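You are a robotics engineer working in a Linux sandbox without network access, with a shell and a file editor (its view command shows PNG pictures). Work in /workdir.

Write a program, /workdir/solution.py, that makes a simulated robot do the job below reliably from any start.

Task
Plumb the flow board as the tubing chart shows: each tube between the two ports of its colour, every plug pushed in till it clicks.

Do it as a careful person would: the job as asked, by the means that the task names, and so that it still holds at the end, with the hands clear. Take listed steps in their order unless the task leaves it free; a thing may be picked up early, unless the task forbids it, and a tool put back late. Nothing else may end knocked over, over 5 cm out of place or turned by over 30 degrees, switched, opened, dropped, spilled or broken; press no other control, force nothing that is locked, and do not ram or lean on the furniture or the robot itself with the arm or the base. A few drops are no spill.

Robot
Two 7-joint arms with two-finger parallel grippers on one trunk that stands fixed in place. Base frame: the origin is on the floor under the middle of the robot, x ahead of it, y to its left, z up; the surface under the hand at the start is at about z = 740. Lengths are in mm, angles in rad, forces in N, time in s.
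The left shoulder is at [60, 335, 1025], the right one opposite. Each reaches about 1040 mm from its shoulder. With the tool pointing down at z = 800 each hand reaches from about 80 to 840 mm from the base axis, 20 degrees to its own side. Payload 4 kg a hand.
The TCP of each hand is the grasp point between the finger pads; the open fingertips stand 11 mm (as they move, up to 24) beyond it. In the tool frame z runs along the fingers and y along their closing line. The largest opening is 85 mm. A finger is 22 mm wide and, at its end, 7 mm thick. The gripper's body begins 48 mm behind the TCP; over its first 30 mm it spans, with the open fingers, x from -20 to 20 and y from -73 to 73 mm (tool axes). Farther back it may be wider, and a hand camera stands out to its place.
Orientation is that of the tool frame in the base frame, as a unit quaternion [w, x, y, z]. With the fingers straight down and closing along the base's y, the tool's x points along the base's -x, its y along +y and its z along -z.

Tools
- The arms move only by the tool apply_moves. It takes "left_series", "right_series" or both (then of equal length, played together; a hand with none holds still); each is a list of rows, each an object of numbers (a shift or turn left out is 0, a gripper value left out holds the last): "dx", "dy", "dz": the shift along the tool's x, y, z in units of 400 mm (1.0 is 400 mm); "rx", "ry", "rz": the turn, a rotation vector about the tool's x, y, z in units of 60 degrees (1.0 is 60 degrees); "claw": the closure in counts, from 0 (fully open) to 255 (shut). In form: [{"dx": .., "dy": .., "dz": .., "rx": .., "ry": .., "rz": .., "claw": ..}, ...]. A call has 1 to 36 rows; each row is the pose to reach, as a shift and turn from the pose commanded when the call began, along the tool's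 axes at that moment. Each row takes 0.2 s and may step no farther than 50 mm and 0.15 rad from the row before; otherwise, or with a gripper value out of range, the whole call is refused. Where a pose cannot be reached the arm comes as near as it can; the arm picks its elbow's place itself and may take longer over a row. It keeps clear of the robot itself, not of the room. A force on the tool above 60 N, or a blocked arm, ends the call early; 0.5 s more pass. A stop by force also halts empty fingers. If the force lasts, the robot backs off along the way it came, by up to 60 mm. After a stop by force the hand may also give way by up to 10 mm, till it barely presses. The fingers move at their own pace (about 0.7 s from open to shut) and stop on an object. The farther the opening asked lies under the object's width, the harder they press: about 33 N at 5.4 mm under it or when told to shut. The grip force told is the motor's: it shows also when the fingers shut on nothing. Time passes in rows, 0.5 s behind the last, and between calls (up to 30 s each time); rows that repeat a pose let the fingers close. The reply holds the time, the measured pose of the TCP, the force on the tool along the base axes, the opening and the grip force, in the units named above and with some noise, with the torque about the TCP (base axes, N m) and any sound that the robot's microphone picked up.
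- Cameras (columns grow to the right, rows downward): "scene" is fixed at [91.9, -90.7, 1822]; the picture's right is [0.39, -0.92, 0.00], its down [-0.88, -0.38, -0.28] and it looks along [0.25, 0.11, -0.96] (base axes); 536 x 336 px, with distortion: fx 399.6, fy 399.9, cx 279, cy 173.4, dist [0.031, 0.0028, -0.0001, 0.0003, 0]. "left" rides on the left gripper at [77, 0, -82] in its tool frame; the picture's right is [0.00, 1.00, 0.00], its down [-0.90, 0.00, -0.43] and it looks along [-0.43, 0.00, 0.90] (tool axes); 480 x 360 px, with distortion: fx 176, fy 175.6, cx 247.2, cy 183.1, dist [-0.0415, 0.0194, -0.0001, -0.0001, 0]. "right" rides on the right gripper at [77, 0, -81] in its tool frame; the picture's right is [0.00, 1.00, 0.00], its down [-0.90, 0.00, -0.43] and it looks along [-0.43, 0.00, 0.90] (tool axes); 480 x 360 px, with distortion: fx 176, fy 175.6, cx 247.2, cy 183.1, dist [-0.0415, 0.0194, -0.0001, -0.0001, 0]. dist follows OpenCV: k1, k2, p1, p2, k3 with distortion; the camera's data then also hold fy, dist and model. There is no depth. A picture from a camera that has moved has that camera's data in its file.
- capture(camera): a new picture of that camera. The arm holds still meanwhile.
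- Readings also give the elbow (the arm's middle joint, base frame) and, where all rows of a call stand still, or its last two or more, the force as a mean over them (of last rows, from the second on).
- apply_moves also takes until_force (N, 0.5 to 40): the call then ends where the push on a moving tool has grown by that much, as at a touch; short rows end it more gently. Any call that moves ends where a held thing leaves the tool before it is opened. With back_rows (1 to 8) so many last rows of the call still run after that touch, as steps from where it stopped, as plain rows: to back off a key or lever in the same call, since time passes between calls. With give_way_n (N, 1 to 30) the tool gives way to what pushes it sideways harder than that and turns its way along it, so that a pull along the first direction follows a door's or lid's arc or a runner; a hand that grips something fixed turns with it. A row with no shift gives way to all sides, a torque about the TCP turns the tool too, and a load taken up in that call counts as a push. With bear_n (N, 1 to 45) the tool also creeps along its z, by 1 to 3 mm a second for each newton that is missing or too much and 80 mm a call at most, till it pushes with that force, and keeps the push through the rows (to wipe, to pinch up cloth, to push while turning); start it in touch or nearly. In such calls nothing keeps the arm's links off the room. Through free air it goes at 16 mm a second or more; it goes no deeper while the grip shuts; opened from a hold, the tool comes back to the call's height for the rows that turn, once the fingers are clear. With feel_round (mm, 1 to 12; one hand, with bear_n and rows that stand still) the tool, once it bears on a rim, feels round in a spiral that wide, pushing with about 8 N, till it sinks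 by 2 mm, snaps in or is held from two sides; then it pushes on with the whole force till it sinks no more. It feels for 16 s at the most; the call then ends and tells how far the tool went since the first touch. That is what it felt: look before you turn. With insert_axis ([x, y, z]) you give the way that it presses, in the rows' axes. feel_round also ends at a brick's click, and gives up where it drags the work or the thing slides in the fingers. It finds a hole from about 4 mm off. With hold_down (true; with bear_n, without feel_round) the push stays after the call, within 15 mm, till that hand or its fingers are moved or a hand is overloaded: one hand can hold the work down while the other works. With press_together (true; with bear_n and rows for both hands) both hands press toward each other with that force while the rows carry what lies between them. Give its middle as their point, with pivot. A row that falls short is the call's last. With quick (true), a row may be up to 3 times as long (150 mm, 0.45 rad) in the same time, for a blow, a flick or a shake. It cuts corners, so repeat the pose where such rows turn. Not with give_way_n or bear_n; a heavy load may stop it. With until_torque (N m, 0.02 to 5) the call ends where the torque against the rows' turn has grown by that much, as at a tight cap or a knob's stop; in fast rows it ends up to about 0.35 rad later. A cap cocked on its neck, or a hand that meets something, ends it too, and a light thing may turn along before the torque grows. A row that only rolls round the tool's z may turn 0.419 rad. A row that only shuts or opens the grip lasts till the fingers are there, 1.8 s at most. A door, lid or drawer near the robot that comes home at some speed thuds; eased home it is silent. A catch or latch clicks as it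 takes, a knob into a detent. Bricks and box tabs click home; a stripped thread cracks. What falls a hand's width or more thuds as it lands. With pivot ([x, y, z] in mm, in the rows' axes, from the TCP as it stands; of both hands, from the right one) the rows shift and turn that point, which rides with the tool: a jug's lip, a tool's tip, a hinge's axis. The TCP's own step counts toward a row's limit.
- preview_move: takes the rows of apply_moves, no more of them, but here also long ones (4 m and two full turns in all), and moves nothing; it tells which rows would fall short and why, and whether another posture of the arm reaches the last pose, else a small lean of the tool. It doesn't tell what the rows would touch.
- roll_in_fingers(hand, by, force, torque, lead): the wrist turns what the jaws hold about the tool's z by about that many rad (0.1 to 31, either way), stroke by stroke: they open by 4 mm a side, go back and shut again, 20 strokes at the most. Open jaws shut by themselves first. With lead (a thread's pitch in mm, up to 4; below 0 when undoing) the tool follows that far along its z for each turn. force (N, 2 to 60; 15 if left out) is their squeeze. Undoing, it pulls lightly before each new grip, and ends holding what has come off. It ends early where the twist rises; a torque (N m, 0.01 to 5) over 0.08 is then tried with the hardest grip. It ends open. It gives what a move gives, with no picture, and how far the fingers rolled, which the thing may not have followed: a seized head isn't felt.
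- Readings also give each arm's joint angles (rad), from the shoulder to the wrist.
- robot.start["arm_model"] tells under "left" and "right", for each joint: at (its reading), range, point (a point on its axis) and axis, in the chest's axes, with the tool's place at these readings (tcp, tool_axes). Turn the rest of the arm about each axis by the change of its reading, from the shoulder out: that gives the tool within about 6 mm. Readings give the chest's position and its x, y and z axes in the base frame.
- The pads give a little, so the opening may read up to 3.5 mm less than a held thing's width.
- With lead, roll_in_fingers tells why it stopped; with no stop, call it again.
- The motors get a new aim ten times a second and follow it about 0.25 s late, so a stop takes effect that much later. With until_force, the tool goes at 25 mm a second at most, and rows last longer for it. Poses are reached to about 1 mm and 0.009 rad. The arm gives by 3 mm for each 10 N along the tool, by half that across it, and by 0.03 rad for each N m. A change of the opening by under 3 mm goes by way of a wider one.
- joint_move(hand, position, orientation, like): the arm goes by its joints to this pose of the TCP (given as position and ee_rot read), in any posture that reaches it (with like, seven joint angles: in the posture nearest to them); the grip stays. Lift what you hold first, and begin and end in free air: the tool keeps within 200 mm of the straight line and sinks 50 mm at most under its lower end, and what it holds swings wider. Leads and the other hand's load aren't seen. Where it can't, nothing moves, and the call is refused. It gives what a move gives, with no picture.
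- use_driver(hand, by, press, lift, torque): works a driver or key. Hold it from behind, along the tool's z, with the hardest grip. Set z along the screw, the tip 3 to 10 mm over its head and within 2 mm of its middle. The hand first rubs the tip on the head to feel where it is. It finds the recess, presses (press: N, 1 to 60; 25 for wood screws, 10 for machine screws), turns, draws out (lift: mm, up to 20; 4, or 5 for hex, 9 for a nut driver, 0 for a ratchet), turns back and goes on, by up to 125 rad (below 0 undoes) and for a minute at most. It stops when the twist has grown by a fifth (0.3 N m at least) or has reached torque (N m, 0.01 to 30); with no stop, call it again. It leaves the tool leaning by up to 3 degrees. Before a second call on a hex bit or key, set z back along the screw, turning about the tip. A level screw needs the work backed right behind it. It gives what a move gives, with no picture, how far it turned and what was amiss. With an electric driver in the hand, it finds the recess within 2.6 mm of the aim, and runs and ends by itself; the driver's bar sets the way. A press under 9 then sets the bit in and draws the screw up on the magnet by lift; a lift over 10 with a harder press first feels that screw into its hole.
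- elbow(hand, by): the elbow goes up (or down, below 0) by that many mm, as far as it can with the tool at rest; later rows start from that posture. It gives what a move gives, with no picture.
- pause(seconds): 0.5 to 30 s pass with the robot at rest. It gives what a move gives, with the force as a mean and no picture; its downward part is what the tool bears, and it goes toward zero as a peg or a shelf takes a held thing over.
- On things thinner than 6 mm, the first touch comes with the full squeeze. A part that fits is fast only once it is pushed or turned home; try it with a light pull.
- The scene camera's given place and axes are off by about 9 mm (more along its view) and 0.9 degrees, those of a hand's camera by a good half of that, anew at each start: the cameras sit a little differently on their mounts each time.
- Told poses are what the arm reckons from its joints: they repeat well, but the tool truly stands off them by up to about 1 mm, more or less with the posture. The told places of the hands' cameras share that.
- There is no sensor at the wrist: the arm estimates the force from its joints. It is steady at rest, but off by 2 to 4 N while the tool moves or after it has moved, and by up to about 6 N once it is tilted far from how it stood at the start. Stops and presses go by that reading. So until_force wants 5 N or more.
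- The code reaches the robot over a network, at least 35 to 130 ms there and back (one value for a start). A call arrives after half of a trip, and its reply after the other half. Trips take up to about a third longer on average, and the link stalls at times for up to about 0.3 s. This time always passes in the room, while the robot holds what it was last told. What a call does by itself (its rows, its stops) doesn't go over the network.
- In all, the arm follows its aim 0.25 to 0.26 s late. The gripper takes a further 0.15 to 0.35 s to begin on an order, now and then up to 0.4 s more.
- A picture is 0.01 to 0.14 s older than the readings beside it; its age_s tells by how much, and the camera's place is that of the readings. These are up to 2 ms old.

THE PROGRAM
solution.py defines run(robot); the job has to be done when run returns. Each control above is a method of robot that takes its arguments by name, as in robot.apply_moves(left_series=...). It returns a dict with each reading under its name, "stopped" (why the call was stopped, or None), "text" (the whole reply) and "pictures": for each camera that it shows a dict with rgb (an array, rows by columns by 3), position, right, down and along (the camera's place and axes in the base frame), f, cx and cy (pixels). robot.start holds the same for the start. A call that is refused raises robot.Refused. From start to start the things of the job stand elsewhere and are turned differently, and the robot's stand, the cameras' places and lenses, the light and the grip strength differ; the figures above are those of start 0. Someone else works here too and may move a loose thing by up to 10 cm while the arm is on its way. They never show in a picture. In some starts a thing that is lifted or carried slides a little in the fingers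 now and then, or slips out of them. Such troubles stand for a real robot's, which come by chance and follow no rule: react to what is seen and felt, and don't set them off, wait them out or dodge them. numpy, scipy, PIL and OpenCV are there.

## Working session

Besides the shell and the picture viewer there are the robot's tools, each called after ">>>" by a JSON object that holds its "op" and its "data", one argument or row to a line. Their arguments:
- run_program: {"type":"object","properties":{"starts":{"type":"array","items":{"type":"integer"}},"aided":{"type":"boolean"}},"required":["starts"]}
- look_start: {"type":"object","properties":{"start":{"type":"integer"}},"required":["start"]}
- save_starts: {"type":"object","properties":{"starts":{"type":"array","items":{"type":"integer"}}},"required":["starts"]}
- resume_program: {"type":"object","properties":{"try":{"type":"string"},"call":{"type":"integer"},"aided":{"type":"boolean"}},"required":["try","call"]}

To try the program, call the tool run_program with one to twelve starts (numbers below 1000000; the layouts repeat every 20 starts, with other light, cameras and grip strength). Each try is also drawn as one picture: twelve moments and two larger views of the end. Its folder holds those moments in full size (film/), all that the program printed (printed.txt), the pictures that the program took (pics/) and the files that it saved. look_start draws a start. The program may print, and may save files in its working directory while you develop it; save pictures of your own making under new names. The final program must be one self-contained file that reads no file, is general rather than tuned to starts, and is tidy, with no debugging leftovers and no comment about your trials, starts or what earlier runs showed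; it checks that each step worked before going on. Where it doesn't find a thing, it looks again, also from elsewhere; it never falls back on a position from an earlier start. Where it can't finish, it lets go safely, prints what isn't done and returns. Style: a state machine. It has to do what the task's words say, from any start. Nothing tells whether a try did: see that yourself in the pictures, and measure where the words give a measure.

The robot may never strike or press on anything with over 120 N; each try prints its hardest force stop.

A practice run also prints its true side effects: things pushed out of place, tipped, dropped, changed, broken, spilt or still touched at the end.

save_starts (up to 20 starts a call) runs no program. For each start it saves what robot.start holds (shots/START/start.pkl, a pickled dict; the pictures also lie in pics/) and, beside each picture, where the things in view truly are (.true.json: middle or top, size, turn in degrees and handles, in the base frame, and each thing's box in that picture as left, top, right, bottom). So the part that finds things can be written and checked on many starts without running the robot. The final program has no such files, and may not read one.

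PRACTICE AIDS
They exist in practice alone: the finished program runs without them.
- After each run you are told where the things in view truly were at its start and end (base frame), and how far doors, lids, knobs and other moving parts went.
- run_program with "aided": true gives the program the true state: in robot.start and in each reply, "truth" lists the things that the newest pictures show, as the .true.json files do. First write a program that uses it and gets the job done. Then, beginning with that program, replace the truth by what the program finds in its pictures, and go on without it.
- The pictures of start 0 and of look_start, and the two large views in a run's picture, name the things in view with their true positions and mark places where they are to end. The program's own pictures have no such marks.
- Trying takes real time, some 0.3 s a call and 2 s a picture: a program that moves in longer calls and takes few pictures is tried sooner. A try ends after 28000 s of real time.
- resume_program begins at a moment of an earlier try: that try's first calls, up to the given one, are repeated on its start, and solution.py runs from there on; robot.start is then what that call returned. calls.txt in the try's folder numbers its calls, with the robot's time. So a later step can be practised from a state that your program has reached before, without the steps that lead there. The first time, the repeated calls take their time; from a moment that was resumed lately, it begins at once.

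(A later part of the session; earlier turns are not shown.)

```bash
cd /workdir && sed -n 1,420p solution.py
```

```text
"""Plumb the flow board as its tubing chart shows.

The program finds the board, calibrates both hand cameras on its ports and reads the chart.
For each tube, one hand lifts a plug so that the other plug hangs tip down, where the second
hand takes it. If the first hand's hold doesn't suit for pushing, the hands change roles and
it takes its plug anew in the same way. Then both plugs are pushed into their ports till they
click. At the end the cameras check every port. Lengths are in mm, angles in degrees.
"""
import contextlib
import itertools
import re
from collections import Counter
from dataclasses import dataclass
from enum import Enum, auto

import cv2
import numpy as np
from scipy.ndimage import maximum_filter
from scipy.optimize import least_squares
from scipy.spatial.transform import Rotation

# ---------------------------------------------------------------- the things of the job

TABLE_Z = 740.0
COLOURS = ("red", "yellow", "green", "blue", "black")

# Board frame: u to the right along the long side, v away from the robot, z up from the table.
PLATE_HALF = (175.0, 98.0)
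PLATE_TOP = 17.0
PORT_TOP = 45.0
PORTS = {
    "pump": (-140, 30), "injector 1": (-77, -33), "injector 2": (-77, 13),
    "injector 3": (-31, 13), "injector 4": (-31, -33), "column in": (20, 60),
    "column out": (145, 60), "cell in": (85, -15), "cell out": (130, -15), "waste": (40, -68),
}
RINGED_PORTS = [name for name in PORTS if not name.startswith("column")]
RING_RADIUS, HOLE_RADIUS = 9.0, 3.0
# Middle, half size, corner radius, height, colour on the board, colour on the chart.
BLOCKS = [
    ((-140, 45), (22.5, 42.5), 0, 45, (55, 115, 120), (95, 155, 145)),
    ((-54, -10), (50, 50), 50, 45, (75, 75, 85), (150, 150, 150)),
    ((82, 60), (48, 7), 0, 39, (125, 85, 170), (130, 130, 130)),
    ((20, 60), (15, 15), 0, 45, (225, 195, 150), (170, 140, 95)),
    ((145, 60), (15, 15), 0, 45, (225, 195, 150), (170, 140, 95)),
    ((108, -22), (41, 25), 0, 45, (95, 98, 112), (140, 140, 145)),
    ((40, -68), (18, 18), 0, 45, (230, 125, 45), (195, 125, 65)),
]
PLATE_RGB, PAPER_RGB = (165, 162, 162), (190, 182, 165)

# The chart is a leaning sheet with an enlarged drawing of the board.
CHART_HALF_WIDTH, CHART_LENGTH, CHART_DEPTH, CHART_LEAN = 210.0, 300.0, 195.0, 62.0
CHART_SCALE, CHART_MIDDLE = 1.1, 167.0

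# Parts of a plug: from and to along its axis (0 is its middle, the tip is ahead), and radius.
NECK, BODY, TIP = (-20.0, -14.0, 3.5), (-14.0, 10.0, 7.0), (10.0, 20.0, 2.5)
TUBE_RADIUS = 1.6
LOOP_REACH = 135.0  # a seated tube stays this near to the point between the necks of its plugs
LOOP_LEAN = 45.0  # and the hands leave it leaning toward the robot by about this much

UP = np.array([0.0, 0.0, 1.0])
AHEAD = np.array([1.0, 0.0, 0.0])
LEFT = np.array([0.0, 1.0, 0.0])
FINGERS_DOWN = np.diag([1.0, -1.0, -1.0])


# ---------------------------------------------------------------- geometry

def unit(vectors):
    return vectors / (np.linalg.norm(vectors, axis=-1, keepdims=True) + 1e-12)


def level(heading):
    """The level unit vector with this heading."""
    angle = np.radians(heading)
    return np.stack([np.cos(angle), np.sin(angle), 0 * angle], axis=-1)


def heading_of(vector):
    return np.degrees(np.arctan2(vector[1], vector[0]))


def wrapped(angle):
    return (angle + 180) % 360 - 180


def turn(axis, angle):
    return Rotation.from_rotvec(np.radians(angle) * axis).as_matrix()


def tool_axes(heading, roll=0.0, lean=0.0):
    """Fingers down, the camera on the side of `heading`; the wrist leans to that side and rolls across."""
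    return turn(UP, heading) @ turn(AHEAD, roll) @ turn(LEFT, lean) @ FINGERS_DOWN


def lattice(*ranges):
    return np.stack(np.meshgrid(*ranges, indexing="ij"), axis=-1).reshape(-1, len(ranges))


def climb(score, start, spread, rounds=10, count=300):
    """Maximise a vectorised score near `start` by the cross-entropy method."""
    random = np.random.default_rng(0)
    best = middle = np.array(start, float)
    spread = np.array(spread, float)
    for _ in range(rounds):
        tries = np.vstack([best, middle + spread * random.standard_normal((count, len(best)))])
        scores = score(tries)
        elite = tries[np.argsort(-scores)[:count // 12]]
        best, middle = elite[0], elite.mean(axis=0)
        spread = 0.3 * spread + 0.7 * elite.std(axis=0)
    return best, scores.max()


class Frame:
    """The place of a thing that stands on the table."""

    def __init__(self, x, y, z, yaw):
        self.origin = np.array([x, y, z], float)
        self.yaw = yaw
        self.axes = turn(UP, yaw)

    def to_base(self, points):
        return self.origin + np.asarray(points, float) @ self.axes.T

    def to_local(self, points):
        return (points - self.origin) @ self.axes


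@dataclass
class Plug:
    middle: np.ndarray
    axis: np.ndarray
    score: float = 0.0

    @property
    def tip(self):
        return self.middle + TIP[1] * self.axis

    def distance(self, place):
        return np.linalg.norm(self.middle - place)


def port_place(board, name):
    return board.to_base([*PORTS[name], PORT_TOP])


def seated_plug(board, name):
    return Plug(port_place(board, name) + BODY[1] * UP, -UP)


def outline_gap(points, middle, half, radius=0.0):
    """Distance of points from a rounded rectangle, negative inside."""
    over = np.abs(points[..., :2] - middle) - half + radius
    return np.linalg.norm(np.maximum(over, 0), axis=-1) + np.minimum(over.max(axis=-1), 0) - radius


def board_height(local, margin=0.0, plugged=()):
    """Height of the board, with plugs in these ports, over the table at points of its own frame."""
    height = PLATE_TOP * (outline_gap(local, (0, 0), PLATE_HALF) < margin)
    for middle, half, radius, top, _, _ in BLOCKS:
        height = np.maximum(height, top * (outline_gap(local, middle, half, radius) < margin))
    for name in plugged:
        on_plug = outline_gap(local, PORTS[name], BODY[2], BODY[2]) < margin
        height = np.maximum(height, (PORT_TOP + BODY[1] - NECK[0]) * on_plug)
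    return height


def chart_height(local, margin):
    """Height of the chart over the table at points of its frame, whose origin is at its foot."""
    lean = np.radians(CHART_LEAN)
    rise = np.clip((local[..., 1] + margin) * np.tan(lean), 0, CHART_LENGTH * np.sin(lean) + margin)
    half = (CHART_HALF_WIDTH, CHART_DEPTH / 2)
    return rise * (outline_gap(local, (0, CHART_DEPTH / 2), half) < margin)


def on_chart(uv):
    """Where points of the board are drawn, in the chart's frame."""
    lean = np.radians(CHART_LEAN)
    rise = CHART_MIDDLE + CHART_SCALE * uv[..., 1]
    return np.stack([CHART_SCALE * uv[..., 0], rise * np.cos(lean), rise * np.sin(lean)], axis=-1)


def finger_end(width):
    """How far the fingertips stand beyond the TCP at this opening."""
    return np.interp(width, (0, 14, 35, 60, 85), (24.2, 24.0, 23.0, 18.8, 11.0))


def finger_boxes(width):
    """Boxes around both fingers and their links, as (low, high) for tool x, y and z."""
    end, half = finger_end(width), width / 2
    boxes = [((-11, 11), (half - 0.5, half + 10), (end - 38, end)),
             ((-14, 14), (half + 2, half + 26), (end - 56, end - 36)),
             ((-14, 14), (half + 8, min(half + 44, 73)), (end - 64, end - 44)),
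             ((-20, 20), (0, 73), (-80, -46))]
    return boxes + [(x, (-y[1], -y[0]), z) for x, y, z in boxes]


def hand_points(width):
    """Points all over the hand, its camera and its wrist, in the tool frame."""
    bulk = [((-50, 45), (-45, 45), (-360, -80)), ((45, 98), (-25, 25), (-125, -78)),
            ((45, 85), (-50, 50), (-200, -140))]
    return np.vstack([lattice(*(np.linspace(*span, 5) for span in box))
                      for box in finger_boxes(width) + bulk])


# ---------------------------------------------------------------- pictures

GAMMA = 1.6


def ramp(values, low, high):
    return np.clip((values - low) / (high - low), 0, 1)


def likeness(rgb, colour, ground):
    """How much pixels look like a tube colour or like a plug's tan tip, from 0 to 1.

    Black is what is darker than the ground, which is given as a brightness.
    """
    hue, saturation, value = np.moveaxis(cv2.cvtColor(rgb, cv2.COLOR_RGB2HSV), -1, 0)
    if colour == "black":
        return ramp(np.log((ground + 8) / (value + 8)), 0.2, 0.7) * ramp(saturation, 0.55, 0.35)
    if colour == "yellow":  # glare makes yellow paler, but also turns it away from tan
        saturation = saturation + 0.3 * ramp(hue, 42, 50)
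    middle, width, pale, full = {
        "red": (0, 14, 0.3, 0.55), "yellow": (51, 11, 0.42, 0.62), "green": (125, 27, 0.2, 0.42),
        "blue": (222, 20, 0.28, 0.52), "tan": (34, 16, 0.12, 0.3)}[colour]
    away = np.abs(wrapped(hue - middle))
    return ramp(away, width + 10, width) * ramp(saturation, pale, full) * ramp(value, 12, 28)


class Camera:
    """The camera of a picture; `mount` is its shift and turn (rad) from its told place."""

    def __init__(self, picture, mount=np.zeros(6)):
        axes = np.column_stack([picture[key] for key in ("right", "down", "along")])
        self.picture = picture
        self.position = picture["position"] + axes @ mount[:3]
        self.axes = axes @ Rotation.from_rotvec(mount[3:]).as_matrix()
        self.focal = picture["f"]

    def project(self, points):
        picture = self.picture
        local = (points - self.position) @ self.axes
        depth = np.maximum(local[..., 2], 1.0)
        x, y = np.clip(local[..., 0] / depth, -3, 3), np.clip(local[..., 1] / depth, -3, 3)
        k1, k2, p1, p2, k3 = picture.get("dist", np.zeros(5))
        r2 = x * x + y * y
        radial = 1 + r2 * (k1 + r2 * (k2 + r2 * k3))
        column = x * radial + 2 * p1 * x * y + p2 * (r2 + 2 * x * x)
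        row = y * radial + 2 * p2 * x * y + p1 * (r2 + 2 * y * y)
        return np.stack([column * self.focal + picture["cx"],
                         row * picture.get("fy", self.focal) + picture["cy"]], axis=-1)


class View(Camera):
    """A picture that is looked up by points in the room. `hand` is (TCP, tool axes, opening)."""

    def __init__(self, picture, mount=np.zeros(6), gains=np.ones(3), hand=None):
        super().__init__(picture, mount)
        self.rgb = (picture["rgb"] * gains).astype(np.float32)
        self.free = np.ones(self.rgb.shape[:2], np.float32)
        if hand is not None:
            self._hide_fingers(*hand)
        self._layers = {}

    def _hide_fingers(self, position, axes, width):
        corners = [self.project(position + lattice(*box) @ axes.T) for box in finger_boxes(width)]
        for pad, *links in (corners[:4], corners[4:]):
            for outline in (pad, np.vstack(links[:2]), links[2]):
                cv2.fillConvexPoly(self.free, cv2.convexHull(np.rint(outline).astype(np.int32)), 0)

    def sample(self, image, points):
        """The image's values at points in the room, 0 outside the picture."""
        return self.read(image, self.project(points))

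    @staticmethod
    def read(image, pixels, method=cv2.INTER_LINEAR):
        flat = pixels.reshape(-1, 2).astype(np.float32)
        block = np.resize(flat, (len(flat) // 1024 + 1, 1024, 2))
        values = cv2.remap(image, block, None, method).reshape(-1, *image.shape[2:])
        return values[:len(flat)].reshape(pixels.shape[:-1] + image.shape[2:])

    def layers(self, colour, distance):
        """Likeness to the colour, likeness to a plug's tip, and visibility, for plugs this far away."""
        width = 2 * BODY[2] * self.focal / max(distance, 100)
        size = 7 + 6 * int(width / 4)
        if (colour, size) not in self._layers:
            smooth = cv2.GaussianBlur(self.rgb, (0, 0), 0.6)
            ground = cv2.morphologyEx(smooth.max(axis=2), cv2.MORPH_CLOSE,
                                      cv2.getStructuringElement(cv2.MORPH_ELLIPSE, (size, size)))
            maps = [likeness(smooth, name, ground) * self.free for name in (colour, "tan")]
            self._layers[colour, size] = np.dstack(maps + [self.free]).astype(np.float32)
        return self._layers[colour, size]

    def shows(self, colour, points):
        """The layers' values at points in the room."""
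        distance = np.linalg.norm(points.reshape(-1, 3)[::20] - self.position, axis=1).min()
        return self.sample(self.layers(colour, distance), points)


# ---------------------------------------------------------------- board and chart

def shades(rgb):
    """Brightness and two colour contrasts, on a log scale."""
    mix = np.array([[0.33, 1.2, 0.5], [0.33, -1.2, 0.5], [0.33, 0.0, -1.0]], np.float32)
    return np.log(np.asarray(rgb, np.float32) + 15) @ mix


def pattern(chart):
    """Points on the board, or on its drawing, with their shades."""
    uv = lattice(np.arange(-168.0, 169, 12), np.arange(-92.0, 93, 11))
    uv = uv[np.linalg.norm(uv[:, None] - np.array(list(PORTS.values())), axis=2).min(axis=1) > 10]
    rgb = np.tile(PAPER_RGB if chart else PLATE_RGB, (len(uv), 1))
    for middle, half, radius, _, real, drawn in BLOCKS:
        rgb[outline_gap(uv, middle, half, radius) < 0] = drawn if chart else real
    if chart:
        return on_chart(uv), shades(rgb)
    height = board_height(uv)
    unshaded = height == board_height(uv, margin=8)
    return np.column_stack([uv, height])[unshaded], shades(rgb)[unshaded]


def find_pattern(views, chart, guesses, leeway=(10, 10, 6, 4)):
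    """The frame, near one of the guesses (x, y, yaw), in which the pattern fits the views best."""
    points, wanted = pattern(chart)
    images = [np.dstack([shades(cv2.GaussianBlur(v.rgb, (0, 0), 1.5)), v.free]) for v in views]

    def score(places, stride=1):
        local, model = points[::stride], wanted[::stride]
        world = (places[:, None, :3] + local[:, :1] * level(places[:, 3:])
                 + local[:, 1:2] * level(places[:, 3:] + 90) + local[:, 2:] * UP)
        total, weight = 0.0, 0.0
        for view, image in zip(views, images):
            seen = view.sample(image, world)
            free = seen[..., 3:] > 0.99
            count = free.sum(axis=1, keepdims=True) + 1e-6
            a, b = ((x - (x * free).sum(axis=1, keepdims=True) / count) * free
                    for x in (seen[..., :3], model))
            norm = np.sqrt((a * a).sum(axis=(1, 2)) * (b * b).sum(axis=(1, 2))) + 1e-6
            share = (count.ravel() / len(local)) ** 2
            total, weight = total + share * (a * b).sum(axis=(1, 2)) / norm, weight + share
        return total / np.maximum(weight, 0.7)

    places = np.insert(np.asarray(guesses, float), 2, TABLE_Z, axis=1)
    rough = np.concatenate([score(part, 3) for part in np.array_split(places, len(places) // 1500 + 1)])
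    fits = [climb(score, place, leeway, 8, 100) for place in places[np.argsort(-rough)[:4]]]
    best, quality = max(fits, key=lambda fit: fit[1])
    return Frame(*best), quality


def peak(scores):
    """Row and column of an array's maximum, to a fraction of a cell; None on its rim."""
    row, column = np.unravel_index(scores.argmax(), scores.shape)
    if not (0 < row < scores.shape[0] - 1 and 0 < column < scores.shape[1] - 1):
        return None
    lines = (scores[row - 1:row + 2, column], scores[row, column - 1:column + 2])
    return np.array([row, column]) + [(a - c) / (2 * (a - 2 * b + c) - 1e-9) for a, b, c in lines]


def find_rings(view, board, reach=6.0, cell=0.4):
    """The places at which the view shows whole port rings."""
    steps = cell * np.arange(-round((11.6 + reach) / cell), round((11.6 + reach) / cell) + 1)
    patch = lattice(steps, steps, [0.0]).reshape(len(steps), len(steps), 3)
    rim = round(reach / cell)
    radius = np.linalg.norm(patch, axis=2)[rim:-rim, rim:-rim]
    ring = ((radius < RING_RADIUS) - 0.6 * (radius < HOLE_RADIUS)).astype(np.float32)
    ring = cv2.GaussianBlur(ring, (0, 0), 2)
    found = {}
    for name in RINGED_PORTS:
        middle = port_place(board, name)
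        if view.sample(view.free, middle + patch[rim:-rim, rim:-rim]).min() < 1:
            continue
        grey = view.sample(view.rgb, middle + patch).mean(axis=2)
        scores = cv2.matchTemplate(grey, ring, cv2.TM_CCOEFF_NORMED)
        best = peak(scores)
        if best is not None and scores.max() > 0.8:
            found[name] = middle + np.append((best - rim) * cell, 0)
    return found


def aligned(board, rings):
    """The board's frame, shifted and turned to where these rings are seen."""
    def frame(x):
        return Frame(*(board.origin + (x[0], x[1], 0)), board.yaw + x[2])

    def misses(x):
        return np.append([port_place(frame(x), name) - place for name, place in rings.items()], 0.3 * x[2])

    return frame(least_squares(misses, np.zeros(3)).x)


def calibrate(sightings, board):
    """Fit the board's frame and a camera's mount to (view, rings) pairs; also the error in px."""
    def misses(x):
        frame, parts = Frame(*x[:4]), []
        for (view, rings), wobble in zip(sightings, x[10:].reshape(-1, 6)):
            places, seen = np.array([port_place(frame, name) for name in rings]), np.array([*rings.values()])
            parts.append(Camera(view.picture, x[4:10] + wobble).project(places) - view.project(seen))
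        return np.concatenate(parts).ravel()

    leeway = np.array([1e3, 1e3, 3, 1e3] + [10] * 3 + [0.015] * 3
                      + ([0.3] * 3 + [0.0007] * 3) * len(sightings))
    start = np.zeros(len(leeway))
    start[:4] = *board.origin[:2], TABLE_Z, board.yaw
    fit = start
    for loss in ("linear", "soft_l1"):
        fit = least_squares(lambda x: np.append(misses(x) / 0.15, (x - start) / leeway), fit,
                            loss=loss, f_scale=2.0, x_scale="jac").x
    return Frame(*fit[:4]), fit[4:10], np.median(np.abs(misses(fit)))


def plate_colour(view, board):
    """The colour in which the view shows the board's grey plate."""
    points, _ = pattern(chart=False)
    places = board.to_base(points[points[:, 2] == PLATE_TOP])
    return np.median(view.sample(view.rgb, places)[view.sample(view.free, places) == 1], axis=0)


def read_chart(view, chart):
    """The two ports of each colour, or None where the view doesn't show that beyond doubt."""
```

```bash
cd /workdir && sed -n 420,900p solution.py
```

```text
    """The two ports of each colour, or None where the view doesn't show that beyond doubt."""
    spot = lattice([-3.0, 0, 3], [-3.0, 0, 3])
    paper = view.sample(view.rgb, chart.to_base(pattern(chart=True)[0]))
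    white = np.percentile(paper, 70, axis=0).astype(np.float32)
    routes = {colour: [] for colour in COLOURS}
    for name, uv in PORTS.items():
        places = chart.to_base(on_chart(uv + spot))
        rgb = view.sample(view.rgb, places[None]) * 200 / white
        votes = {colour: np.median(likeness(rgb, colour, 130)) for colour in COLOURS}
        colour = max(votes, key=votes.get)
        if votes[colour] < 0.3 or view.sample(view.free, places).min() < 1:
            return None
        routes[colour].append(name)
    return routes if all(len(names) == 2 for names in routes.values()) else None


# ---------------------------------------------------------------- plugs

def outline_points(camera, middles, axes, marks):
    """Points on the outlines of plugs as a camera sees them.

    A mark is (along the axis, sideways, bulge of an end face, shift along the axis's image).
    """
    ray = unit(middles - camera.position)
    side = unit(np.cross(axes, ray))
    forward = np.cross(ray, side)
    along, sideways, bulge, shift = (marks[:, k, None] for k in range(4))
    centres = middles[:, None] + along * axes[:, None]
    slant = ((centres - camera.position) * axes[:, None]).sum(axis=2, keepdims=True)
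    rim = np.cross(axes, side)[:, None] * np.sign(slant)
    return centres + sideways * side[:, None] + bulge * rim + shift * forward[:, None]


# How far the middle and the axis of a plug may be from a guess.
LYING, FREE = (2, 2, 0.2, 0.15, 0.15, 0.004), (2.5, 2.5, 2.5, 0.12, 0.12, 0.12)
SHIFTED = (5, 5, 2, 0.008, 0.008, 0.008)
PLUG_ZONES = {
    "body": np.vstack([lattice([-11, -5, 1, 7], [-5, 0, 5], [0], [0]),
                       lattice([BODY[0]], [-3, 3], [-6], [2]), lattice([BODY[1]], [-4.5, 4.5], [5], [-2])]),
    "left": lattice([-11, -5, 1, 7], [-9.5], [0], [0]),
    "right": lattice([-11, -5, 1, 7], [9.5], [0], [0]),
    "front": lattice([BODY[1]], [-6, 6], [4], [3]),
    "back": lattice([BODY[0]], [-6.5, 6.5], [-3], [-3.5]),
    "neck": lattice([-16, -19, -24], [0], [0], [0]),
    "tip": lattice([15, 18], [0], [0], [0]),
}


def plug_scores(view, colour, middles, axes):
    """How well plugs at these places explain the view: 1 at best, near 0 for nothing there."""
    marks = np.vstack(list(PLUG_ZONES.values()))
    seen = view.shows(colour, outline_points(view, middles, axes, marks))
    ends = np.cumsum([len(zone) for zone in PLUG_ZONES.values()])[:-1]
    body, left, right, front, back, neck, tip = (z.mean(axis=1) for z in np.split(seen, ends, axis=1))
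    around = np.array([z[:, 0] + 0.4 * (1 - z[:, 2]) for z in (left, right, front, back)])
    ground = 0.6 * around.mean(axis=0) + 0.4 * around.max(axis=0)
    right_way = neck[:, 0] - tip[:, 0]
    ends_match = 0.15 * (np.minimum(right_way, 5 * right_way + 0.5) + tip[:, 1] * (1 - tip[:, 0]) * body[:, 0])
    return 0.7 * (body[:, 0] - ground) + ends_match


def edge_marks():
    """Marks on a plug's outline, and the same marks 1 mm farther out."""
    sides = [(s, BODY[2]) for s in np.arange(-12.0, 9, 2)] + [(s, TIP[2]) for s in (14, 15.5, 17, 18)]
    sides += [(s, NECK[2]) for s in (-18.5, -17)] + [(s, TUBE_RADIUS) for s in (-23, -25)]
    marks = [((s, sign * r, 0, 0), (0, sign, 0, 0)) for s, r in sides for sign in (-1, 1)]
    for s, radius, offsets in ((BODY[0], BODY[2], (5.2,)), (BODY[1], BODY[2], (4, 5.2)),
                               (TIP[1], TIP[2] - 0.5, (0.6,))):
        for offset, sign in itertools.product(offsets, (-1, 1)):
            bulge = np.sign(s) * np.sqrt(radius ** 2 - offset ** 2)
            marks.append(((s, sign * offset, bulge, 0), (0, 0, 0, np.sign(s))))
    inner, outward = np.array(marks).transpose(1, 0, 2)
    return inner, inner + outward


def find_edges(view, plug, reach):
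    """Pixels on the edges next to a plug's outline, their normals and their weights."""
    inner, outer = (view.project(outline_points(view, plug.middle[None], plug.axis[None], marks)[0])
                    for marks in edge_marks())
    normals = unit(outer - inner)
    steps = np.arange(-4, 4.01, 0.125)
    lines = inner[:, None] + steps[:, None] * normals[:, None]
    light = np.abs(view.read(view.rgb ** GAMMA, lines, cv2.INTER_CUBIC))
    grain = 3.0 * (light.mean(axis=(1, 2))[:, None] + 1) ** 0.7
    light += 1.2 * (light - light.mean(axis=2, keepdims=True))  # colour counts more than shade
    slope = np.linalg.norm(light[:, 12:] - light[:, :-12], axis=2) / grain
    steps = steps[6:-6]
    crests = slope * (slope == maximum_filter(slope, size=(1, 7)))
    best = (crests * np.exp(-0.5 * (steps / reach) ** 2)).argmax(axis=1)
    weights = ramp(slope[np.arange(len(best)), best], 0.3, 2.0) * (np.abs(steps[best]) < steps[-1])
    weights *= view.read(view.free, lines).min(axis=1)
    return inner + steps[best, None] * normals, normals, weights


def sharpen_plug(views, plug, leeway):
    """Fit a plug's outline to the edges in the views; its score is the share of edges that fit."""
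    marks, _ = edge_marks()
    start = fit = np.append(plug.middle, plug.axis)

    def misses(x):
        outlines = (v.project(outline_points(v, x[None, :3], unit(x[None, 3:]), marks)[0]) for v in views)
        return np.concatenate([((outline - pixels) * normals).sum(axis=1)
                               for outline, (pixels, normals, _) in zip(outlines, edges)])

    for reach in (2.0, 1.3, 1.0):
        edges = [find_edges(view, Plug(fit[:3], unit(fit[3:])), reach) for view in views]
        weights = np.concatenate([edge[2] for edge in edges])
        fit = least_squares(lambda x: np.append(misses(x) * weights, 0.2 * (x - start) / leeway),
                            fit, loss="cauchy", f_scale=0.4 * reach).x
    return Plug(fit[:3], unit(fit[3:]), np.mean((np.abs(misses(fit)) < 0.8) & (weights > 0.2)))


def fit_plug(views, colour, guess, leeway, usual_axis=None):
    """The plug near a guess that fits the views' colours and edges best.

    `leeway` tells how far its middle and its axis may be from the guess. As glare can hide
    the colour of one side, the edges are also tried all round with the `usual_axis`.
    """
    def score(x):
        size = np.linalg.norm(x[:, 3:], axis=1)
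        scores = [plug_scores(view, colour, x[:, :3], unit(x[:, 3:])) for view in views]
        return np.mean(scores, axis=0) - 0.1 * (size - 1) ** 2

    best, by_colour = climb(score, np.append(guess.middle, guess.axis), leeway)
    starts = [Plug(best[:3], unit(best[3:])), Plug(best[:3], guess.axis), guess]
    if usual_axis is not None:
        starts += [Plug(best[:3] + shift, usual_axis) for shift in lattice([-3, 0, 3], [-3, 0, 3], [0])]
    plug = max((sharpen_plug(views, start, leeway) for start in starts), key=lambda plug: plug.score)
    by_colour = min(by_colour, score(np.append(plug.middle, plug.axis)[None])[0] + 0.2)
    return Plug(plug.middle, plug.axis, np.sqrt(max(by_colour, 0)) * plug.score ** 2)


def distinct(plugs):
    """The plugs, best first, without those that lie on a better one."""
    kept = []
    for plug in sorted(plugs, key=lambda plug: -plug.score):
        if all(np.linalg.norm(plug.middle - better.middle) > 17 for better in kept):
            kept.append(plug)
    return kept


def search_plugs(views, colour, places, axes, leeway, count):
    """The best few plugs that lie apart, starting from all pairs of these places and axes."""
    shown = np.min([view.shows(colour, places)[:, 0] for view in views], axis=0)
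    places = places[shown > 0.2]
    if not len(places):
        return []
    scores = np.array([np.mean([plug_scores(view, colour, places, np.tile(axis, (len(places), 1)))
                                for view in views], axis=0) for axis in axes])
    plugs = []
    for _ in range(count):
        if scores.max() < 0.1:
            break
        axis, place = np.unravel_index(scores.argmax(), scores.shape)
        senses = (1, -1) if abs(axes[axis, 2]) < 0.6 else (1,)
        plugs += [fit_plug(views, colour, Plug(places[place], sense * axes[axis]), leeway) for sense in senses]
        scores[:, np.linalg.norm(places - places[place], axis=1) < 20] = 0
    return distinct(plugs)


def find_lying(view, colour, board, chart):
    """Plugs of a colour that seem to lie flat on the table or on the board."""
    local = lattice(np.arange(-620.0, 720, 4), np.arange(-140.0, 420, 4), [0.0])
    local[:, 2] = board_height(local, margin=3) + BODY[2]
    places = board.to_base(local)
    for share in (0.0, 0.15, 0.3, 0.5):
        sight = chart.to_local(places + share * (view.position - places))
        places = places[np.maximum(sight[:, 2], 0) >= chart_height(sight, margin=0)]
    axes = level(np.arange(0.0, 360, 20))
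    return search_plugs([view], colour, places, axes, LYING, count=10)


def find_propped(views, colour, seen):
    """The plug that only seems to lie flat in the first view, or None."""
    ray = unit(seen.middle - views[0].position)
    places = seen.middle + np.outer(np.arange(-70, 50, 2), ray)
    axes = unit(seen.axis + np.outer(np.linspace(-1.2, 1.2, 9), ray))
    return next(iter(search_plugs(views, colour, places, axes, FREE, count=2)), None)


def crowding(view, plug, along):
    """From 0 to 1, how much of the tubes lies where the fingers would come down beside a plug."""
    spots = lattice(along + np.arange(-14.0, 13, 1.5), np.r_[-22:-11:1.5, 11.5:23:1.5], [-3.0])
    places = plug.middle + spots @ turn(UP, heading_of(plug.axis)).T
    return max(np.percentile(view.shows(colour, places)[:, 0], (80, 97)).mean() for colour in COLOURS)


def stirred(before, after, colour):
    """Whether something of this colour has moved between two pictures from one place."""
    change = cv2.blur((after.layers(colour, 170) - before.layers(colour, 170))[..., 0], (2, 5))
    return np.sum(np.abs(change) > 0.45) > 12


def find_hanging(views, colour, near):
    """The plug that hangs tip down somewhere near a place, or None."""
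    places = near + lattice(np.arange(-80.0, 81, 3.5), np.arange(-130.0, 131, 3.5), np.arange(-60.0, 85, 4))
    places = places[np.linalg.norm(places - views[-1].position, axis=1) > 110]
    axes = unit(lattice(*[[-0.9, -0.35, 0, 0.35, 0.9]] * 2, [-1.0]))
    plugs = search_plugs(views, colour, places, axes, FREE, count=4)
    plugs += [fit_plug(views, colour, plug, FREE, -UP) for plug in plugs[:2]]
    return next(iter(distinct(plugs)), None)


def shows_plug(view, colour, plug):
    """Whether the view shows such a plug within a few mm of its place."""
    places = plug.middle + lattice([-3, 0, 3], [-3, 0, 3], [0])
    return plug_scores(view, colour, places, np.tile(plug.axis, (len(places), 1))).max() > 0.2


# ---------------------------------------------------------------- the robot

OPEN, WIDE, AJAR, NARROW, SHUT = 85.0, 60.0, 30.0, 23.0, 0.0
PAD_CORNER = np.array([11.0, 0.0, 24.0])
ROW_SHIFT, ROW_TURN, ROWS_PER_CALL = 42.0, 7.5, 22
SWING_ROWS = 5  # a hanging tube's period; moves that are smoothed over it don't set it swinging
SHOULDER = np.array([60.0, 335.0, 1025.0])
UPPER_ARM, FOREARM, WRIST, WRIST_REACH = 420.0, 315.0, 310.0, (290.0, 640.0)
ELBOW_OUT = 65.0  # nearer to the shoulder's axis than this, the elbow starts to wander round it


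class Setback(Exception):
    """A step didn't work out."""


def pose(place, heading, lean=0.0, point=(0, 0, 0), roll=0.0):
    """The pose (TCP, heading, roll, lean) that brings a point of the tool frame to `place`."""
    return np.array([*(place - tool_axes(heading, roll, lean) @ point), heading, roll, lean])


def shifted(goal, shift):
    return goal + np.append(shift, (0, 0, 0))


class Hand:
    """One arm's readings, its camera's calibration and what it holds."""

    def __init__(self, name, side):
        self.name, self.side = name, side
        self.heading = 0.0
        self.mount, self.gains = np.zeros(6), np.ones(3)
        self.board = None  # the board's frame as this arm reckons it
        self.plug = None  # the held plug, in the tool frame
        self.ready = False  # whether that plug is held so that it can be pushed in

    def read(self, reply):
        if f"{self.name}_position" not in reply:
            return
        self.position = np.array(reply[f"{self.name}_position"])
        self.axes = Rotation.from_quat(np.roll(reply[f"{self.name}_ee_rot"], -1)).as_matrix()
        self.width, self.joints = reply[f"{self.name}_width"], reply[f"{self.name}_joint angles"]
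        heading, self.roll, self.lean = Rotation.from_matrix(self.axes @ FINGERS_DOWN).as_euler("ZXY", True)
        self.heading += wrapped(heading - self.heading)
        self.ready = self.ready and self.on_plug
        if not (self.on_plug or self.on_tube):
            self.plug = None

    @property
    def pose(self):
        return pose(self.position, self.heading, self.lean, roll=self.roll)

    @property
    def on_plug(self):
        return -3.5 < self.width - 2 * BODY[2] < 1.5

    @property
    def on_tube(self):
        return 1 < self.width <= 2 * BODY[2] - 3.5

    @property
    def flipped(self):
        """Whether the wrist is bent backward."""
        return self.joints[5] < 0

    @property
    def twisted(self):
        """Whether the elbow has swung far round or the wrist has flipped."""
        return abs(self.joints[2]) > 1.5 or self.flipped

    @property
    def tip(self):
        return self.position + self.axes @ self.plug.tip

    @property
    def slant(self):
        """The lean at which the held plug points straight down."""
        return np.degrees(np.arctan2(self.plug.axis[0], self.plug.axis[2]))

    def hold(self, plug):
        """Note that the hand has this plug; the pads centre it and turn it into their plane."""
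        flat = np.array([1, 0, 1])
        self.plug = Plug((plug.middle - self.position) @ self.axes * flat, unit(plug.axis @ self.axes * flat))
        pads_end = (PAD_CORNER - self.plug.middle) @ self.plug.axis
        self.ready = self.on_plug and 5 < self.slant < 55 and 2 < pads_end < BODY[1]

    def wrist(self, goal):
        """Where the wrist is in a pose, from the shoulder."""
        return goal[:3] - WRIST * tool_axes(*goal[3:])[:, 2] - SHOULDER * (1, self.side, 1)

    def eased(self, goal):
        """A pose, shifted so that the wrist is neither too near the shoulder nor too far from it."""
        wrist = self.wrist(goal)
        out = np.linalg.norm(wrist[:2])
        near, far = np.sqrt(np.maximum(np.square(WRIST_REACH) - wrist[2] ** 2, 0))
        near = max(near, ELBOW_OUT + np.sqrt(max(FOREARM ** 2 - (UPPER_ARM - wrist[2]) ** 2, 0)))
        return shifted(goal, (np.clip(out, near, far) - out) * level(heading_of(wrist)))

    def row(self, goal, width):
        """The row of apply_moves that leads from here to a pose."""
        shift = (goal[:3] - self.position) @ self.axes / 400
        twist = Rotation.from_matrix(self.axes.T @ tool_axes(*goal[3:])).as_rotvec(degrees=True) / 60
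        row = dict(zip(("dx", "dy", "dz", "rx", "ry", "rz"), map(float, (*shift, *twist))))
        return row if width is None else {**row, "claw": claw(width)}


def claw(width):
    return round(255 * max(1 - width / OPEN, 0))


class Rig:
    """The robot's controls, in poses of the base frame."""

    def __init__(self, robot):
        self.robot = robot
        self.hands = (Hand("left", 1), Hand("right", -1))
        self.heard = Counter()
        for hand in self.hands:
            hand.read(robot.start)

    def other(self, hand):
        return self.hands[hand is self.hands[0]]

    def call(self, control, **arguments):
        try:
            reply = getattr(self.robot, control)(**arguments)
        except self.robot.Refused as refusal:
            raise Setback(f"{control} was refused: {refusal}") from refusal
        self.heard.update(re.findall(r"\w+", str(reply.get("heard"))))
        for hand in self.hands:
            hand.read(reply)
        return reply

    def capture(self, camera):
        return self.call("capture", camera=camera)["pictures"][camera]

    def look(self, hand):
        return View(self.capture(hand.name), hand.mount, hand.gains, (hand.position, hand.axes, hand.width))

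    def move(self, *legs, widths=None, step=ROW_SHIFT, hold=0, touching=False, **options):
        """Go through the legs, each {hand: pose}; unless `touching`, the hands have to arrive. Was the way free?"""
        rows = [{hand: hand.pose for leg in legs for hand in leg}]
        holders = {hand: hand.width for hand in rows[0] if hand.plug}
        for leg in legs:
            start = rows[-1]
            ways = {hand: leg.get(hand, start[hand]) - start[hand] for hand in start}
            count = 1 + int(max(max(np.linalg.norm(way[:3]) / step, np.linalg.norm(way[3:]) / ROW_TURN)
                                for way in ways.values()))
            rows += [{hand: start[hand] + ways[hand] * (k + 1) / count for hand in start} for k in range(count)]
        if holders and not touching:
            padded = rows[:1] * (SWING_ROWS - 1) + rows + rows[-1:] * (SWING_ROWS - 1)
            rows = [{hand: np.mean([row[hand] for row in padded[k:k + SWING_ROWS]], axis=0) for hand in rows[0]}
                    for k in range(len(rows) + SWING_ROWS - 1)]
        rows = rows[1:] + rows[-1:] * hold
        for first in range(0, len(rows), ROWS_PER_CALL):
            part = rows[first:first + ROWS_PER_CALL]
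            series = {f"{hand.name}_series": [hand.row(row[hand], (widths or {}).get(hand)) for row in part]
                      for hand in part[0]}
            stop = self.call("apply_moves", **series, **options)["stopped"] or ""
            self.check_holds(holders, stop)
            for hand, goal in part[-1].items():
                if not touching and (stop or np.abs(hand.pose - goal).max() > 8):
                    raise Setback(f"the {hand.name} hand didn't arrive: {stop or 'out of reach'}")
            if "force" in stop:
                return False
        return True

    def check_holds(self, widths, stop):
        """See that the hands still hold their plugs. A loose one is let go: squeezed on, it would shoot out."""
        for hand in self.hands:
            if f"({hand.name} hand): the held thing left" in stop:
                self.grip(hand, AJAR)
            if hand in widths and (not hand.plug or hand.width < widths[hand] - 3):
                raise Setback(f"the plug slipped from the {hand.name} hand")

    def nudge(self, hand, shift, **options):
        """Shift the hand's aim, whether or not the hand can follow."""
        self.move({hand: shifted(hand.pose, shift)}, touching=True, **options)

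    def grip(self, hand, width):
        self.call("apply_moves", **{f"{hand.name}_series": [{"claw": claw(width)}]})

    def take(self, hand, plug, by_tube=False):
        self.grip(hand, SHUT)
        if not (hand.on_plug or by_tube and hand.on_tube):
            raise Setback(f"the {hand.name} hand shut to {hand.width} mm, not on a plug")
        hand.hold(plug)

    def reaches(self, hand, *goals):
        """Whether the arm can go through these poses."""
        way = np.vstack([np.linspace(a, b, 5)[1:] for a, b in itertools.pairwise((hand.pose, *goals))])
        series = {f"{hand.name}_series": [hand.row(row, None) for row in way]}
        return "fall short" not in self.call("preview_move", **series)["text"]

    def bend_wrist(self, hand, *bends):
        """Swing the tool round the wrist through these turns (rad): with the wrist's bend, and across it."""
        along = level(-hand.side * np.degrees(hand.joints[6]) - 90)
        legs = (np.linspace(a, b, 2 + int(np.hypot(*np.subtract(b, a)) / 0.14))[1:]
                for a, b in itertools.pairwise(((0, 0), *bends)))
        turns = np.degrees(np.vstack(list(legs)) @ (along, np.cross(UP, along)))
        rows = [dict(zip(("rx", "ry", "rz"), map(float, twist / 60))) for twist in turns]
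        self.call("apply_moves", **{f"{hand.name}_series": rows}, pivot=[0, 0, -WRIST])

    def unflip(self, hand):
        """Bend the wrist right through its straight place, and bring the tool back round the side."""
        aside = np.copysign(0.5, -hand.side * hand.joints[4])
        for bend in (-0.2, 0.4):
            self.bend_wrist(hand, (bend - hand.joints[5], 0))
        self.bend_wrist(hand, (-0.2, aside), (-0.8, aside), (-1.3, 0))

    def straighten(self, hand, goal):
        """Bring the hand to a pose by its joints, so that the elbow is up and the wrist unwound."""
        if hand.flipped:
            self.unflip(hand)
        quaternion = np.roll(Rotation.from_matrix(tool_axes(*goal[3:])).as_quat(), 1)
        swing, twist = -hand.side * np.radians([heading_of(hand.wrist(goal)), goal[3]])
        self.call("joint_move", hand=hand.name, position=goal[:3].tolist(), orientation=quaternion.tolist(),
                  like=[float(swing), 0.25, 0.0, 1.5, 0.0, 1.4, float(twist - swing)])
        hand.heading = wrapped(hand.heading)


# ---------------------------------------------------------------- the job

PARK_Z, PARK_ASIDE = 1070.0, 290.0
RAISED_Z = 1200.0  # from this height, a tube hangs clear of the board
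BENCH_HALF = 590.0
CARRY_STEP, PAIR_STEP = 26.0, 13.0
# Ways to take a lying plug: the camera toward its tip (1) or its tube (-1), the hand's lean,
# the plug's place between the pads, and a bonus. The first way leaves the plug ready.
WAYS = [(1, -48, (-1.5, 0, 25), 0.3), (-1, 0, (-2, 0, 19), 0.06), (-1, 25, (0.5, 0, 22), 0.04),
        (1, 0, (2, 0, 19), 0.02), (-1, -25, (-3, 0, 21), 0.0)]
# Where room is short, the fingers go nearer to the tip, nearer to the neck or on the tube, at a cost.
SHIFTS = {0: 0.0, 9: 0.35, -9: 0.5, -30: 0.6}
# A hanging plug is taken at this height, with this place between the pads and this slant.
CATCH_Z, CATCH_POINT, CATCH_SLANT = 975.0, (4.0, 0.0, 20.2), 40.0
PORT_HEADING = 70.0
# How far the arm is asked to go beyond where it is held up; it pushes with about 3 N a mm.
LIGHT, GENTLE, FIRM = 3.3, 4.5, 8.0
SNAG_FORCES = (6, 10, 40)  # N; a hand that is held back tries every way out before it pulls harder
SETBACKS_PER_TUBE = 12


class State(Enum):
    FIND_BOARD = auto()
    CALIBRATE = auto()
    READ_CHART = auto()
    CHOOSE_TUBE = auto()
    PICK_UP = auto()
    CATCH = auto()
    SWAP = auto()
    PLUG_IN = auto()
    CHECK = auto()
    RECOVER = auto()
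    SEEK_BOARD = auto()
    UNPLUG = auto()
    PRESS_AGAIN = auto()
    PUT_DOWN = auto()
    FINISH = auto()
    DONE = auto()


@dataclass
class Grasp:
    plug: Plug
    way: tuple
    shift: float
    merit: float = 0.0

    def pose(self, hand, above=0.0):
        sense, lean, point, _ = self.way
        heading = hand.side * 40 + wrapped(heading_of(sense * self.plug.axis) - hand.side * 40)
        return pose(self.plug.middle + self.shift * self.plug.axis + above * UP, heading, lean, point)
```

```bash
cd /workdir && sed -n 900,1200p solution.py
```

```text
def catch_pose(plug, heading):
    """The pose for taking a plug that points down, with the gripper clear of its tube."""
    ahead, aside, up = plug.axis @ turn(UP, heading)
    roll, tilt = np.degrees([np.arctan2(aside, -up), np.arcsin(-ahead)])
    lean = min(CATCH_SLANT + max(tilt, 0), CATCH_SLANT + tilt + 7, 65)
    return pose(plug.middle, heading, lean, CATCH_POINT, np.clip(roll, -35, 35))


def port_pose(hand, place):
    """The pose at which the held plug stands upright with its tip at a place."""
    return pose(place, hand.side * PORT_HEADING, hand.slant, hand.plug.tip)


class Job:
    """The state machine: each state is the method of its name, which returns the next state."""

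    def __init__(self, robot):
        self.rig = Rig(robot)
        self.hands = self.rig.hands
        self.board = self.chart = self.routes = self.colour = self.failed = None
        self.seated = set()
        self.setbacks = Counter()  # by tube, and by tube and state
        self.pushes = Counter()  # by port
        self.missed = []  # places at which taking a plug has been tried
        self.hang_z = CATCH_Z
        self.board_sought = False
        self.pops_answered = 0

    def step(self, state):
        try:
            return getattr(self, state.name.lower())()
        except (Setback, ValueError, cv2.error) as setback:
            print(f"{state.name.lower()} ({self.colour or 'setting up'}): {setback}")
        self.failed = state
        self.setbacks.update([self.colour, (self.colour, state)])
        return State.RECOVER if self.setbacks[self.colour] < SETBACKS_PER_TUBE + 3 else State.FINISH

    def plumbed(self, colour):
        return bool(self.routes) and self.seated.issuperset(self.routes[colour])

    @property
    def waiting(self):
        """The tubes that are neither plumbed nor given up."""
        return [colour for colour in COLOURS if not self.plumbed(colour) and self.setbacks[colour] < SETBACKS_PER_TUBE]

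    def next_for_tube(self):
        """The state that brings the tube in work on, from how its two plugs are now."""
        seated = len(self.seated.intersection(self.routes[self.colour]))
        held = sum(hand.plug is not None for hand in self.hands)
        if seated == 2:
            return State.CHOOSE_TUBE
        if seated + sum(hand.ready for hand in self.hands) == 2:
            return State.PLUG_IN
        return State.UNPLUG if seated else (State.PICK_UP, State.CATCH, State.SWAP)[held]

    def parking(self, hand, ahead=0.0, aside=PARK_ASIDE, z=PARK_Z, heading=0.0, lean=0.0):
        """A pose that is easy for the arm, at about this distance from the board's middle."""
        x, y, _ = self.board.origin
        return hand.eased(pose(np.array([x + ahead, y + hand.side * aside, z]), heading, lean))

    def park(self, *hands):
        up = {hand: hand.eased(shifted(hand.pose, UP * max(0, 1000 - hand.position[2]))) for hand in hands}
        self.rig.move(up, {hand: self.parking(hand) for hand in hands})
        for hand in hands:
            if hand.twisted or abs(hand.joints[2]) > 0.4:
                with contextlib.suppress(Setback):
                    self.rig.straighten(hand, self.parking(hand))

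    def loop_middles(self):
        """For each seated tube, the point between the necks of its plugs."""
        return [np.mean([seated_plug(self.board, name).middle for name in self.routes[colour]], axis=0) - NECK[0] * UP
                for colour in COLOURS if self.plumbed(colour)]

    def withdraw(self, hand, swerve=False):
        """Let go and get clear: straight back, or in a way that sheds a loop from a knuckle or the camera."""
        rig = self.rig
        rig.grip(hand, max(hand.width, AJAR))
        if hand.position[2] >= 1040:
            return
        back, aside, outward = -hand.axes[:, 2], hand.side * LEFT, level(hand.heading)
        start = shifted(hand.pose, 40 * back)
        straight = [60 * back, 40 * aside + 80 * UP]
        off_knuckle = [30 * AHEAD + 20 * UP, 110 * UP, 70 * aside]
        off_camera = [15 * UP - 105 * outward, 120 * UP, 105 * outward + 70 * aside]
        ways = (off_knuckle, off_camera, straight) if swerve else (straight, off_camera, off_knuckle)
        for force, steps in itertools.product(SNAG_FORCES, ways):
            *way, end = (shifted(start, shift) for shift in np.cumsum(steps, axis=0))
            rig.move({hand: start}, step=20, touching=True)
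            if rig.move(*({hand: goal} for goal in (*way, hand.eased(end))), step=30, touching=True, until_force=force):
                return
        raise Setback(f"the {hand.name} hand is caught")

    def overviews(self):
        """Both hands' views of the table, from one pair of places after the other."""
        self.park(*self.hands)
        for ahead, aside, heading in ((0, PARK_ASIDE, 0), (-20, 110, 60), (0, 430, 30), (90, 200, 0)):
            lookouts = {hand: self.parking(hand, ahead, aside, heading=hand.side * heading) for hand in self.hands}
            self.rig.move(lookouts, widths=dict.fromkeys(self.hands, OPEN), hold=2)
            views = {hand: self.rig.look(hand) for hand in self.hands}
            if aside == PARK_ASIDE:
                self.follow_board(list(views.values()))
            yield views

    def follow_board(self, views):
        """Take up the board's new place if the views show that it has been moved."""
        here = (*self.board.origin[:2], self.board.yaw)
        guesses = here + lattice(np.arange(-110, 111, 20), np.arange(-110, 111, 20), np.arange(-25, 26, 10))
        seen, quality = find_pattern(views, False, guesses, leeway=(10, 10, 0, 4))
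        _, quality_here = find_pattern(views, False, [here], leeway=np.zeros(4))
        moved = max(np.linalg.norm(port_place(seen, name) - port_place(self.board, name)) for name in PORTS)
        if quality > 0.42 and quality_here < 0.8 * quality:
            print(f"The board has moved by up to {moved:.0f} mm.")
            for hand in self.hands:
                self.board = hand.board = Frame(*seen.origin[:2], hand.board.origin[2], seen.yaw)

    # -- getting to know the place

    def find_board(self):
        rig = self.rig
        guesses = lattice(np.arange(240, 621, 20), np.arange(-300, 301, 20), np.arange(-120, -59, 12))
        for ahead, aside in ((430, 330), (350, 140), (540, 140)):
            views = [View(rig.capture("scene"))] + [rig.look(hand) for hand in self.hands]
            board, quality = find_pattern(views, False, guesses)
            rig.move({hand: shifted(hand.pose, UP * (PARK_Z - hand.position[2])) for hand in self.hands})
            if quality > 0.45:
                self.board = board
                return State.CALIBRATE
            rig.move({hand: pose(np.array([ahead, hand.side * aside, PARK_Z]), 0) for hand in self.hands})
        raise Setback("the board isn't to be seen")

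    def calibrate(self):
        for hand in self.hands:
            self.rig.straighten(hand, self.parking(hand))
        for hand in self.hands:
            sightings, colours = [], []
            for heading, lean, distance, aside in ((0, 0, 200, 0), (-50, 0, 130, 0), (35, 25, 110, 0),
                                                   (65, 25, 100, -20), (100, 25, 100, 30), (65, 0, 70, 60)):
                target = self.board.to_base([-hand.side * aside, 0, 0])
                target[2] = TABLE_Z + PORT_TOP
                self.rig.move({hand: pose(target, hand.side * heading, lean, (30, 0, distance))}, hold=2)
                view = self.rig.look(hand)
                seen, _ = find_pattern([view], False, [(*self.board.origin[:2], self.board.yaw)])
                rings = find_rings(view, seen)
                if len(rings) >= 3:
                    sightings.append((view, rings))
                    colours.append(plate_colour(view, seen))
            self.park(hand)
            if len(sightings) < 4:
                raise Setback(f"the {hand.name} camera doesn't see the ports")
            board, mount, error = calibrate(sightings, self.board)
            if error > 0.3:
                raise Setback(f"the {hand.name} camera's views of the ports don't agree")
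            grey = np.median(colours, axis=0)
            hand.mount, hand.gains = mount, hand.gains * grey.mean() / grey
            self.board = hand.board = board
        return State.READ_CHART

    def read_chart(self):
        x, y, _ = self.board.origin
        guesses = lattice(x + np.arange(110, 360, 20), y + np.arange(-300, 301, 20), np.arange(-126, -53, 12))
        for aside, hand in itertools.product((0, 130), self.hands):
            self.rig.move({hand: self.parking(hand, 70, aside, 1050, lean=-48)}, hold=1)
            view = self.rig.look(hand)
            self.park(hand)
            self.chart, quality = find_pattern([view], True, guesses)
            self.routes = read_chart(view, self.chart) if quality > 0.5 else None
            if self.routes:
                return State.CHOOSE_TUBE
        raise Setback("the chart can't be read")

    def choose_tube(self):
        """Work from the board's near right to its far left; a tube that can't be got waits for the rest."""
        if self.popped or not self.waiting:
            return State.CHECK
        in_order = sorted(self.waiting, key=lambda colour: sum(v - u for u, v in map(PORTS.get, self.routes[colour])))
        self.colour = min(in_order, key=lambda colour: self.setbacks[colour, State.PICK_UP] // 3)
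        return self.next_for_tube()

    # -- taking a tube from where it lies

    def room(self, goal):
        """How many mm, up to 16, the hand keeps from the board and the chart in a pose."""
        points = goal[:3] + hand_points(NARROW) @ tool_axes(*goal[3:]).T
        by_board, by_chart = self.board.to_local(points), self.chart.to_local(points)
        if np.abs(points[:, 1] - self.board.origin[1]).max() > BENCH_HALF:
            return 0
        heights = (np.maximum(board_height(by_board, gap, self.seated), chart_height(by_chart, 2 * gap + 6))
                   for gap in range(0, 16, 2))
        return 2 * sum(np.all(height <= np.maximum(by_board[:, 2], 0)) for height in heights)

    def among_loops(self, goal):
        """How many mm the hand reaches, in a pose, into the room that the seated tubes may take."""
        points = goal[:3] + hand_points(WIDE) @ tool_axes(*goal[3:]).T
        return max([0] + [LOOP_REACH - np.linalg.norm(points - middle, axis=1).min()
                          for middle in self.loop_middles()])

    def cleared(self, hand, goal, way):
        """An easy pose, shifted along a way till the hand can hook no seated tube."""
        while self.among_loops(hand.eased(goal)):
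            goal = shifted(goal, 10 * way)
        return hand.eased(goal)

    def approach(self, hand, grasp):
        """The poses on the way to just above a plug; the hand turns before it leans, or its wrist would flip."""
        near = grasp.pose(hand, 55)
        return self.cleared(hand, pose(grasp.plug.middle + 150 * UP, near[3]), UP + hand.side * LEFT), near

    def grasps(self, hand, view, plugs):
        """The grasps on these plugs that have room, the most promising first."""
        found = []
        for plug, (shift, cost) in itertools.product(plugs, SHIFTS.items()):
            misses = sum(plug.distance(place) < 22 for place in self.missed)
            merit = min(plug.score, 0.7) - cost - 0.5 * crowding(view, plug, shift) - 0.3 * misses
            for way in WAYS:
                grasp = Grasp(plug, way, shift)
                if room := self.room(grasp.pose(hand)):
                    bonus = way[3] * (-0.2 if misses % 2 else 0.2 if shift else 1)
                    grasp.merit = merit + bonus - 0.6 / room - 0.005 * self.among_loops(grasp.pose(hand))
                    found.append(grasp)
        return sorted(found, key=lambda grasp: -grasp.merit)

    def sighted_plugs(self):
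        """Places where a plug of the tube in work seems to lie, each with the hand for it."""
        for views in self.overviews():
            sighted = []
            for view in views.values():
                for plug in find_lying(view, self.colour, self.board, self.chart)[:4]:
                    hand = self.hands[int(plug.middle[1] < self.board.origin[1])]
                    if plug.score > 0.15:
                        sighted += [(grasp.merit + plug.score, hand, plug.middle)
                                    for grasp in self.grasps(hand, view, [plug])[:1]]
            for _, hand, place in sorted(sighted, key=lambda entry: -entry[0])[:2]:
                yield hand, place

    def look_closely(self, hand, place):
        """Go above the best plug near a place; the grasp on it as two near views show it, or None."""
        rig = self.rig
        rig.move({hand: self.cleared(hand, pose(place + 170 * UP, hand.side * 70), UP)}, widths={hand: WIDE}, hold=1)
        above = rig.look(hand)
        plugs = [plug for plug in find_lying(above, self.colour, hand.board, self.chart)
                 if plug.distance(place) < 150]
        plugs = [plug for plug in plugs[:3] if plug.score > max(0.25, 0.6 * plugs[0].score)]
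        for _ in range(2):
            grasp = next((grasp for grasp in self.grasps(hand, above, plugs)
                          if rig.reaches(hand, *self.approach(hand, grasp), grasp.pose(hand))), None)
            if not grasp:
                break
            high, near = self.approach(hand, grasp)
            rig.move({hand: high}, {hand: near}, hold=1)
            views = [above, rig.look(hand)]
            flat = fit_plug(views, self.colour, grasp.plug, LYING)
            propped = find_propped(views, self.colour, grasp.plug)
            plug = propped if propped and propped.score > flat.score + 0.17 else flat
            plug.middle[2] = max(plug.middle[2], hand.board.origin[2] + BODY[2])
            if plug.score < 0.38:
                break
            grasp.plug, plugs = plug, [plug]
            if abs(wrapped(grasp.pose(hand)[3] - hand.heading)) < 35 and self.room(grasp.pose(hand)):
                return grasp
            rig.move({hand: high})
        return None

    def pick_up(self):
        rig = self.rig
        for hand, place in self.sighted_plugs():
            if grasp := self.look_closely(hand, place):
                break
            self.missed.append(place)
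            self.park(hand)
        else:
            raise Setback("no plug of this tube can be got at")
        plug, goal = grasp.plug, grasp.pose(hand)
        self.missed.append(plug.middle)
        goal[3] = hand.heading + wrapped(goal[3] - hand.heading)
        rig.move({hand: shifted(goal, 30 * UP)}, widths={hand: NARROW}, hold=3)
        rig.move({hand: goal}, touching=True, until_force=10)
        rig.take(hand, plug, by_tube=grasp.shift < NECK[0])
        high = pose(plug.middle + 340 * UP - 50 * plug.axis, np.clip(hand.heading, -130, 130))
        rig.move({hand: shifted(hand.pose, 60 * UP)}, {hand: hand.eased(high)}, step=CARRY_STEP)
        return self.next_for_tube()

    # -- getting both plugs ready

    def catch_place(self, holder):
        return np.array([np.clip(self.board.origin[0] + 20, 405, 430), holder.side * 50, CATCH_Z])

    def hanging_pose(self, hand):
        """The pose at which the held tube arches toward the other hand, down to the catch place."""
        if hand.slant > 0:
            heading, lean, aside = hand.side * 90, np.clip(hand.slant - 27, 12, 30), 42
        else:
            heading, lean, aside = -hand.side * 90, -25, -52
        drop = np.interp(abs(hand.slant - lean), (0, 27, 65, 90), (235, 264, 283, 295)) - 25 * hand.on_tube
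        return pose(self.catch_place(hand) + aside * level(heading) + drop * UP, heading, lean, hand.plug.middle)

    def wait_till_still(self, hand):
        """A view of the hanging tube at rest."""
        view = self.rig.look(hand)
        for seconds in (0.7, 2.2, 0.7, 4.2, 0.7, 6.2, 0.7, 8.2, 0.7):
```

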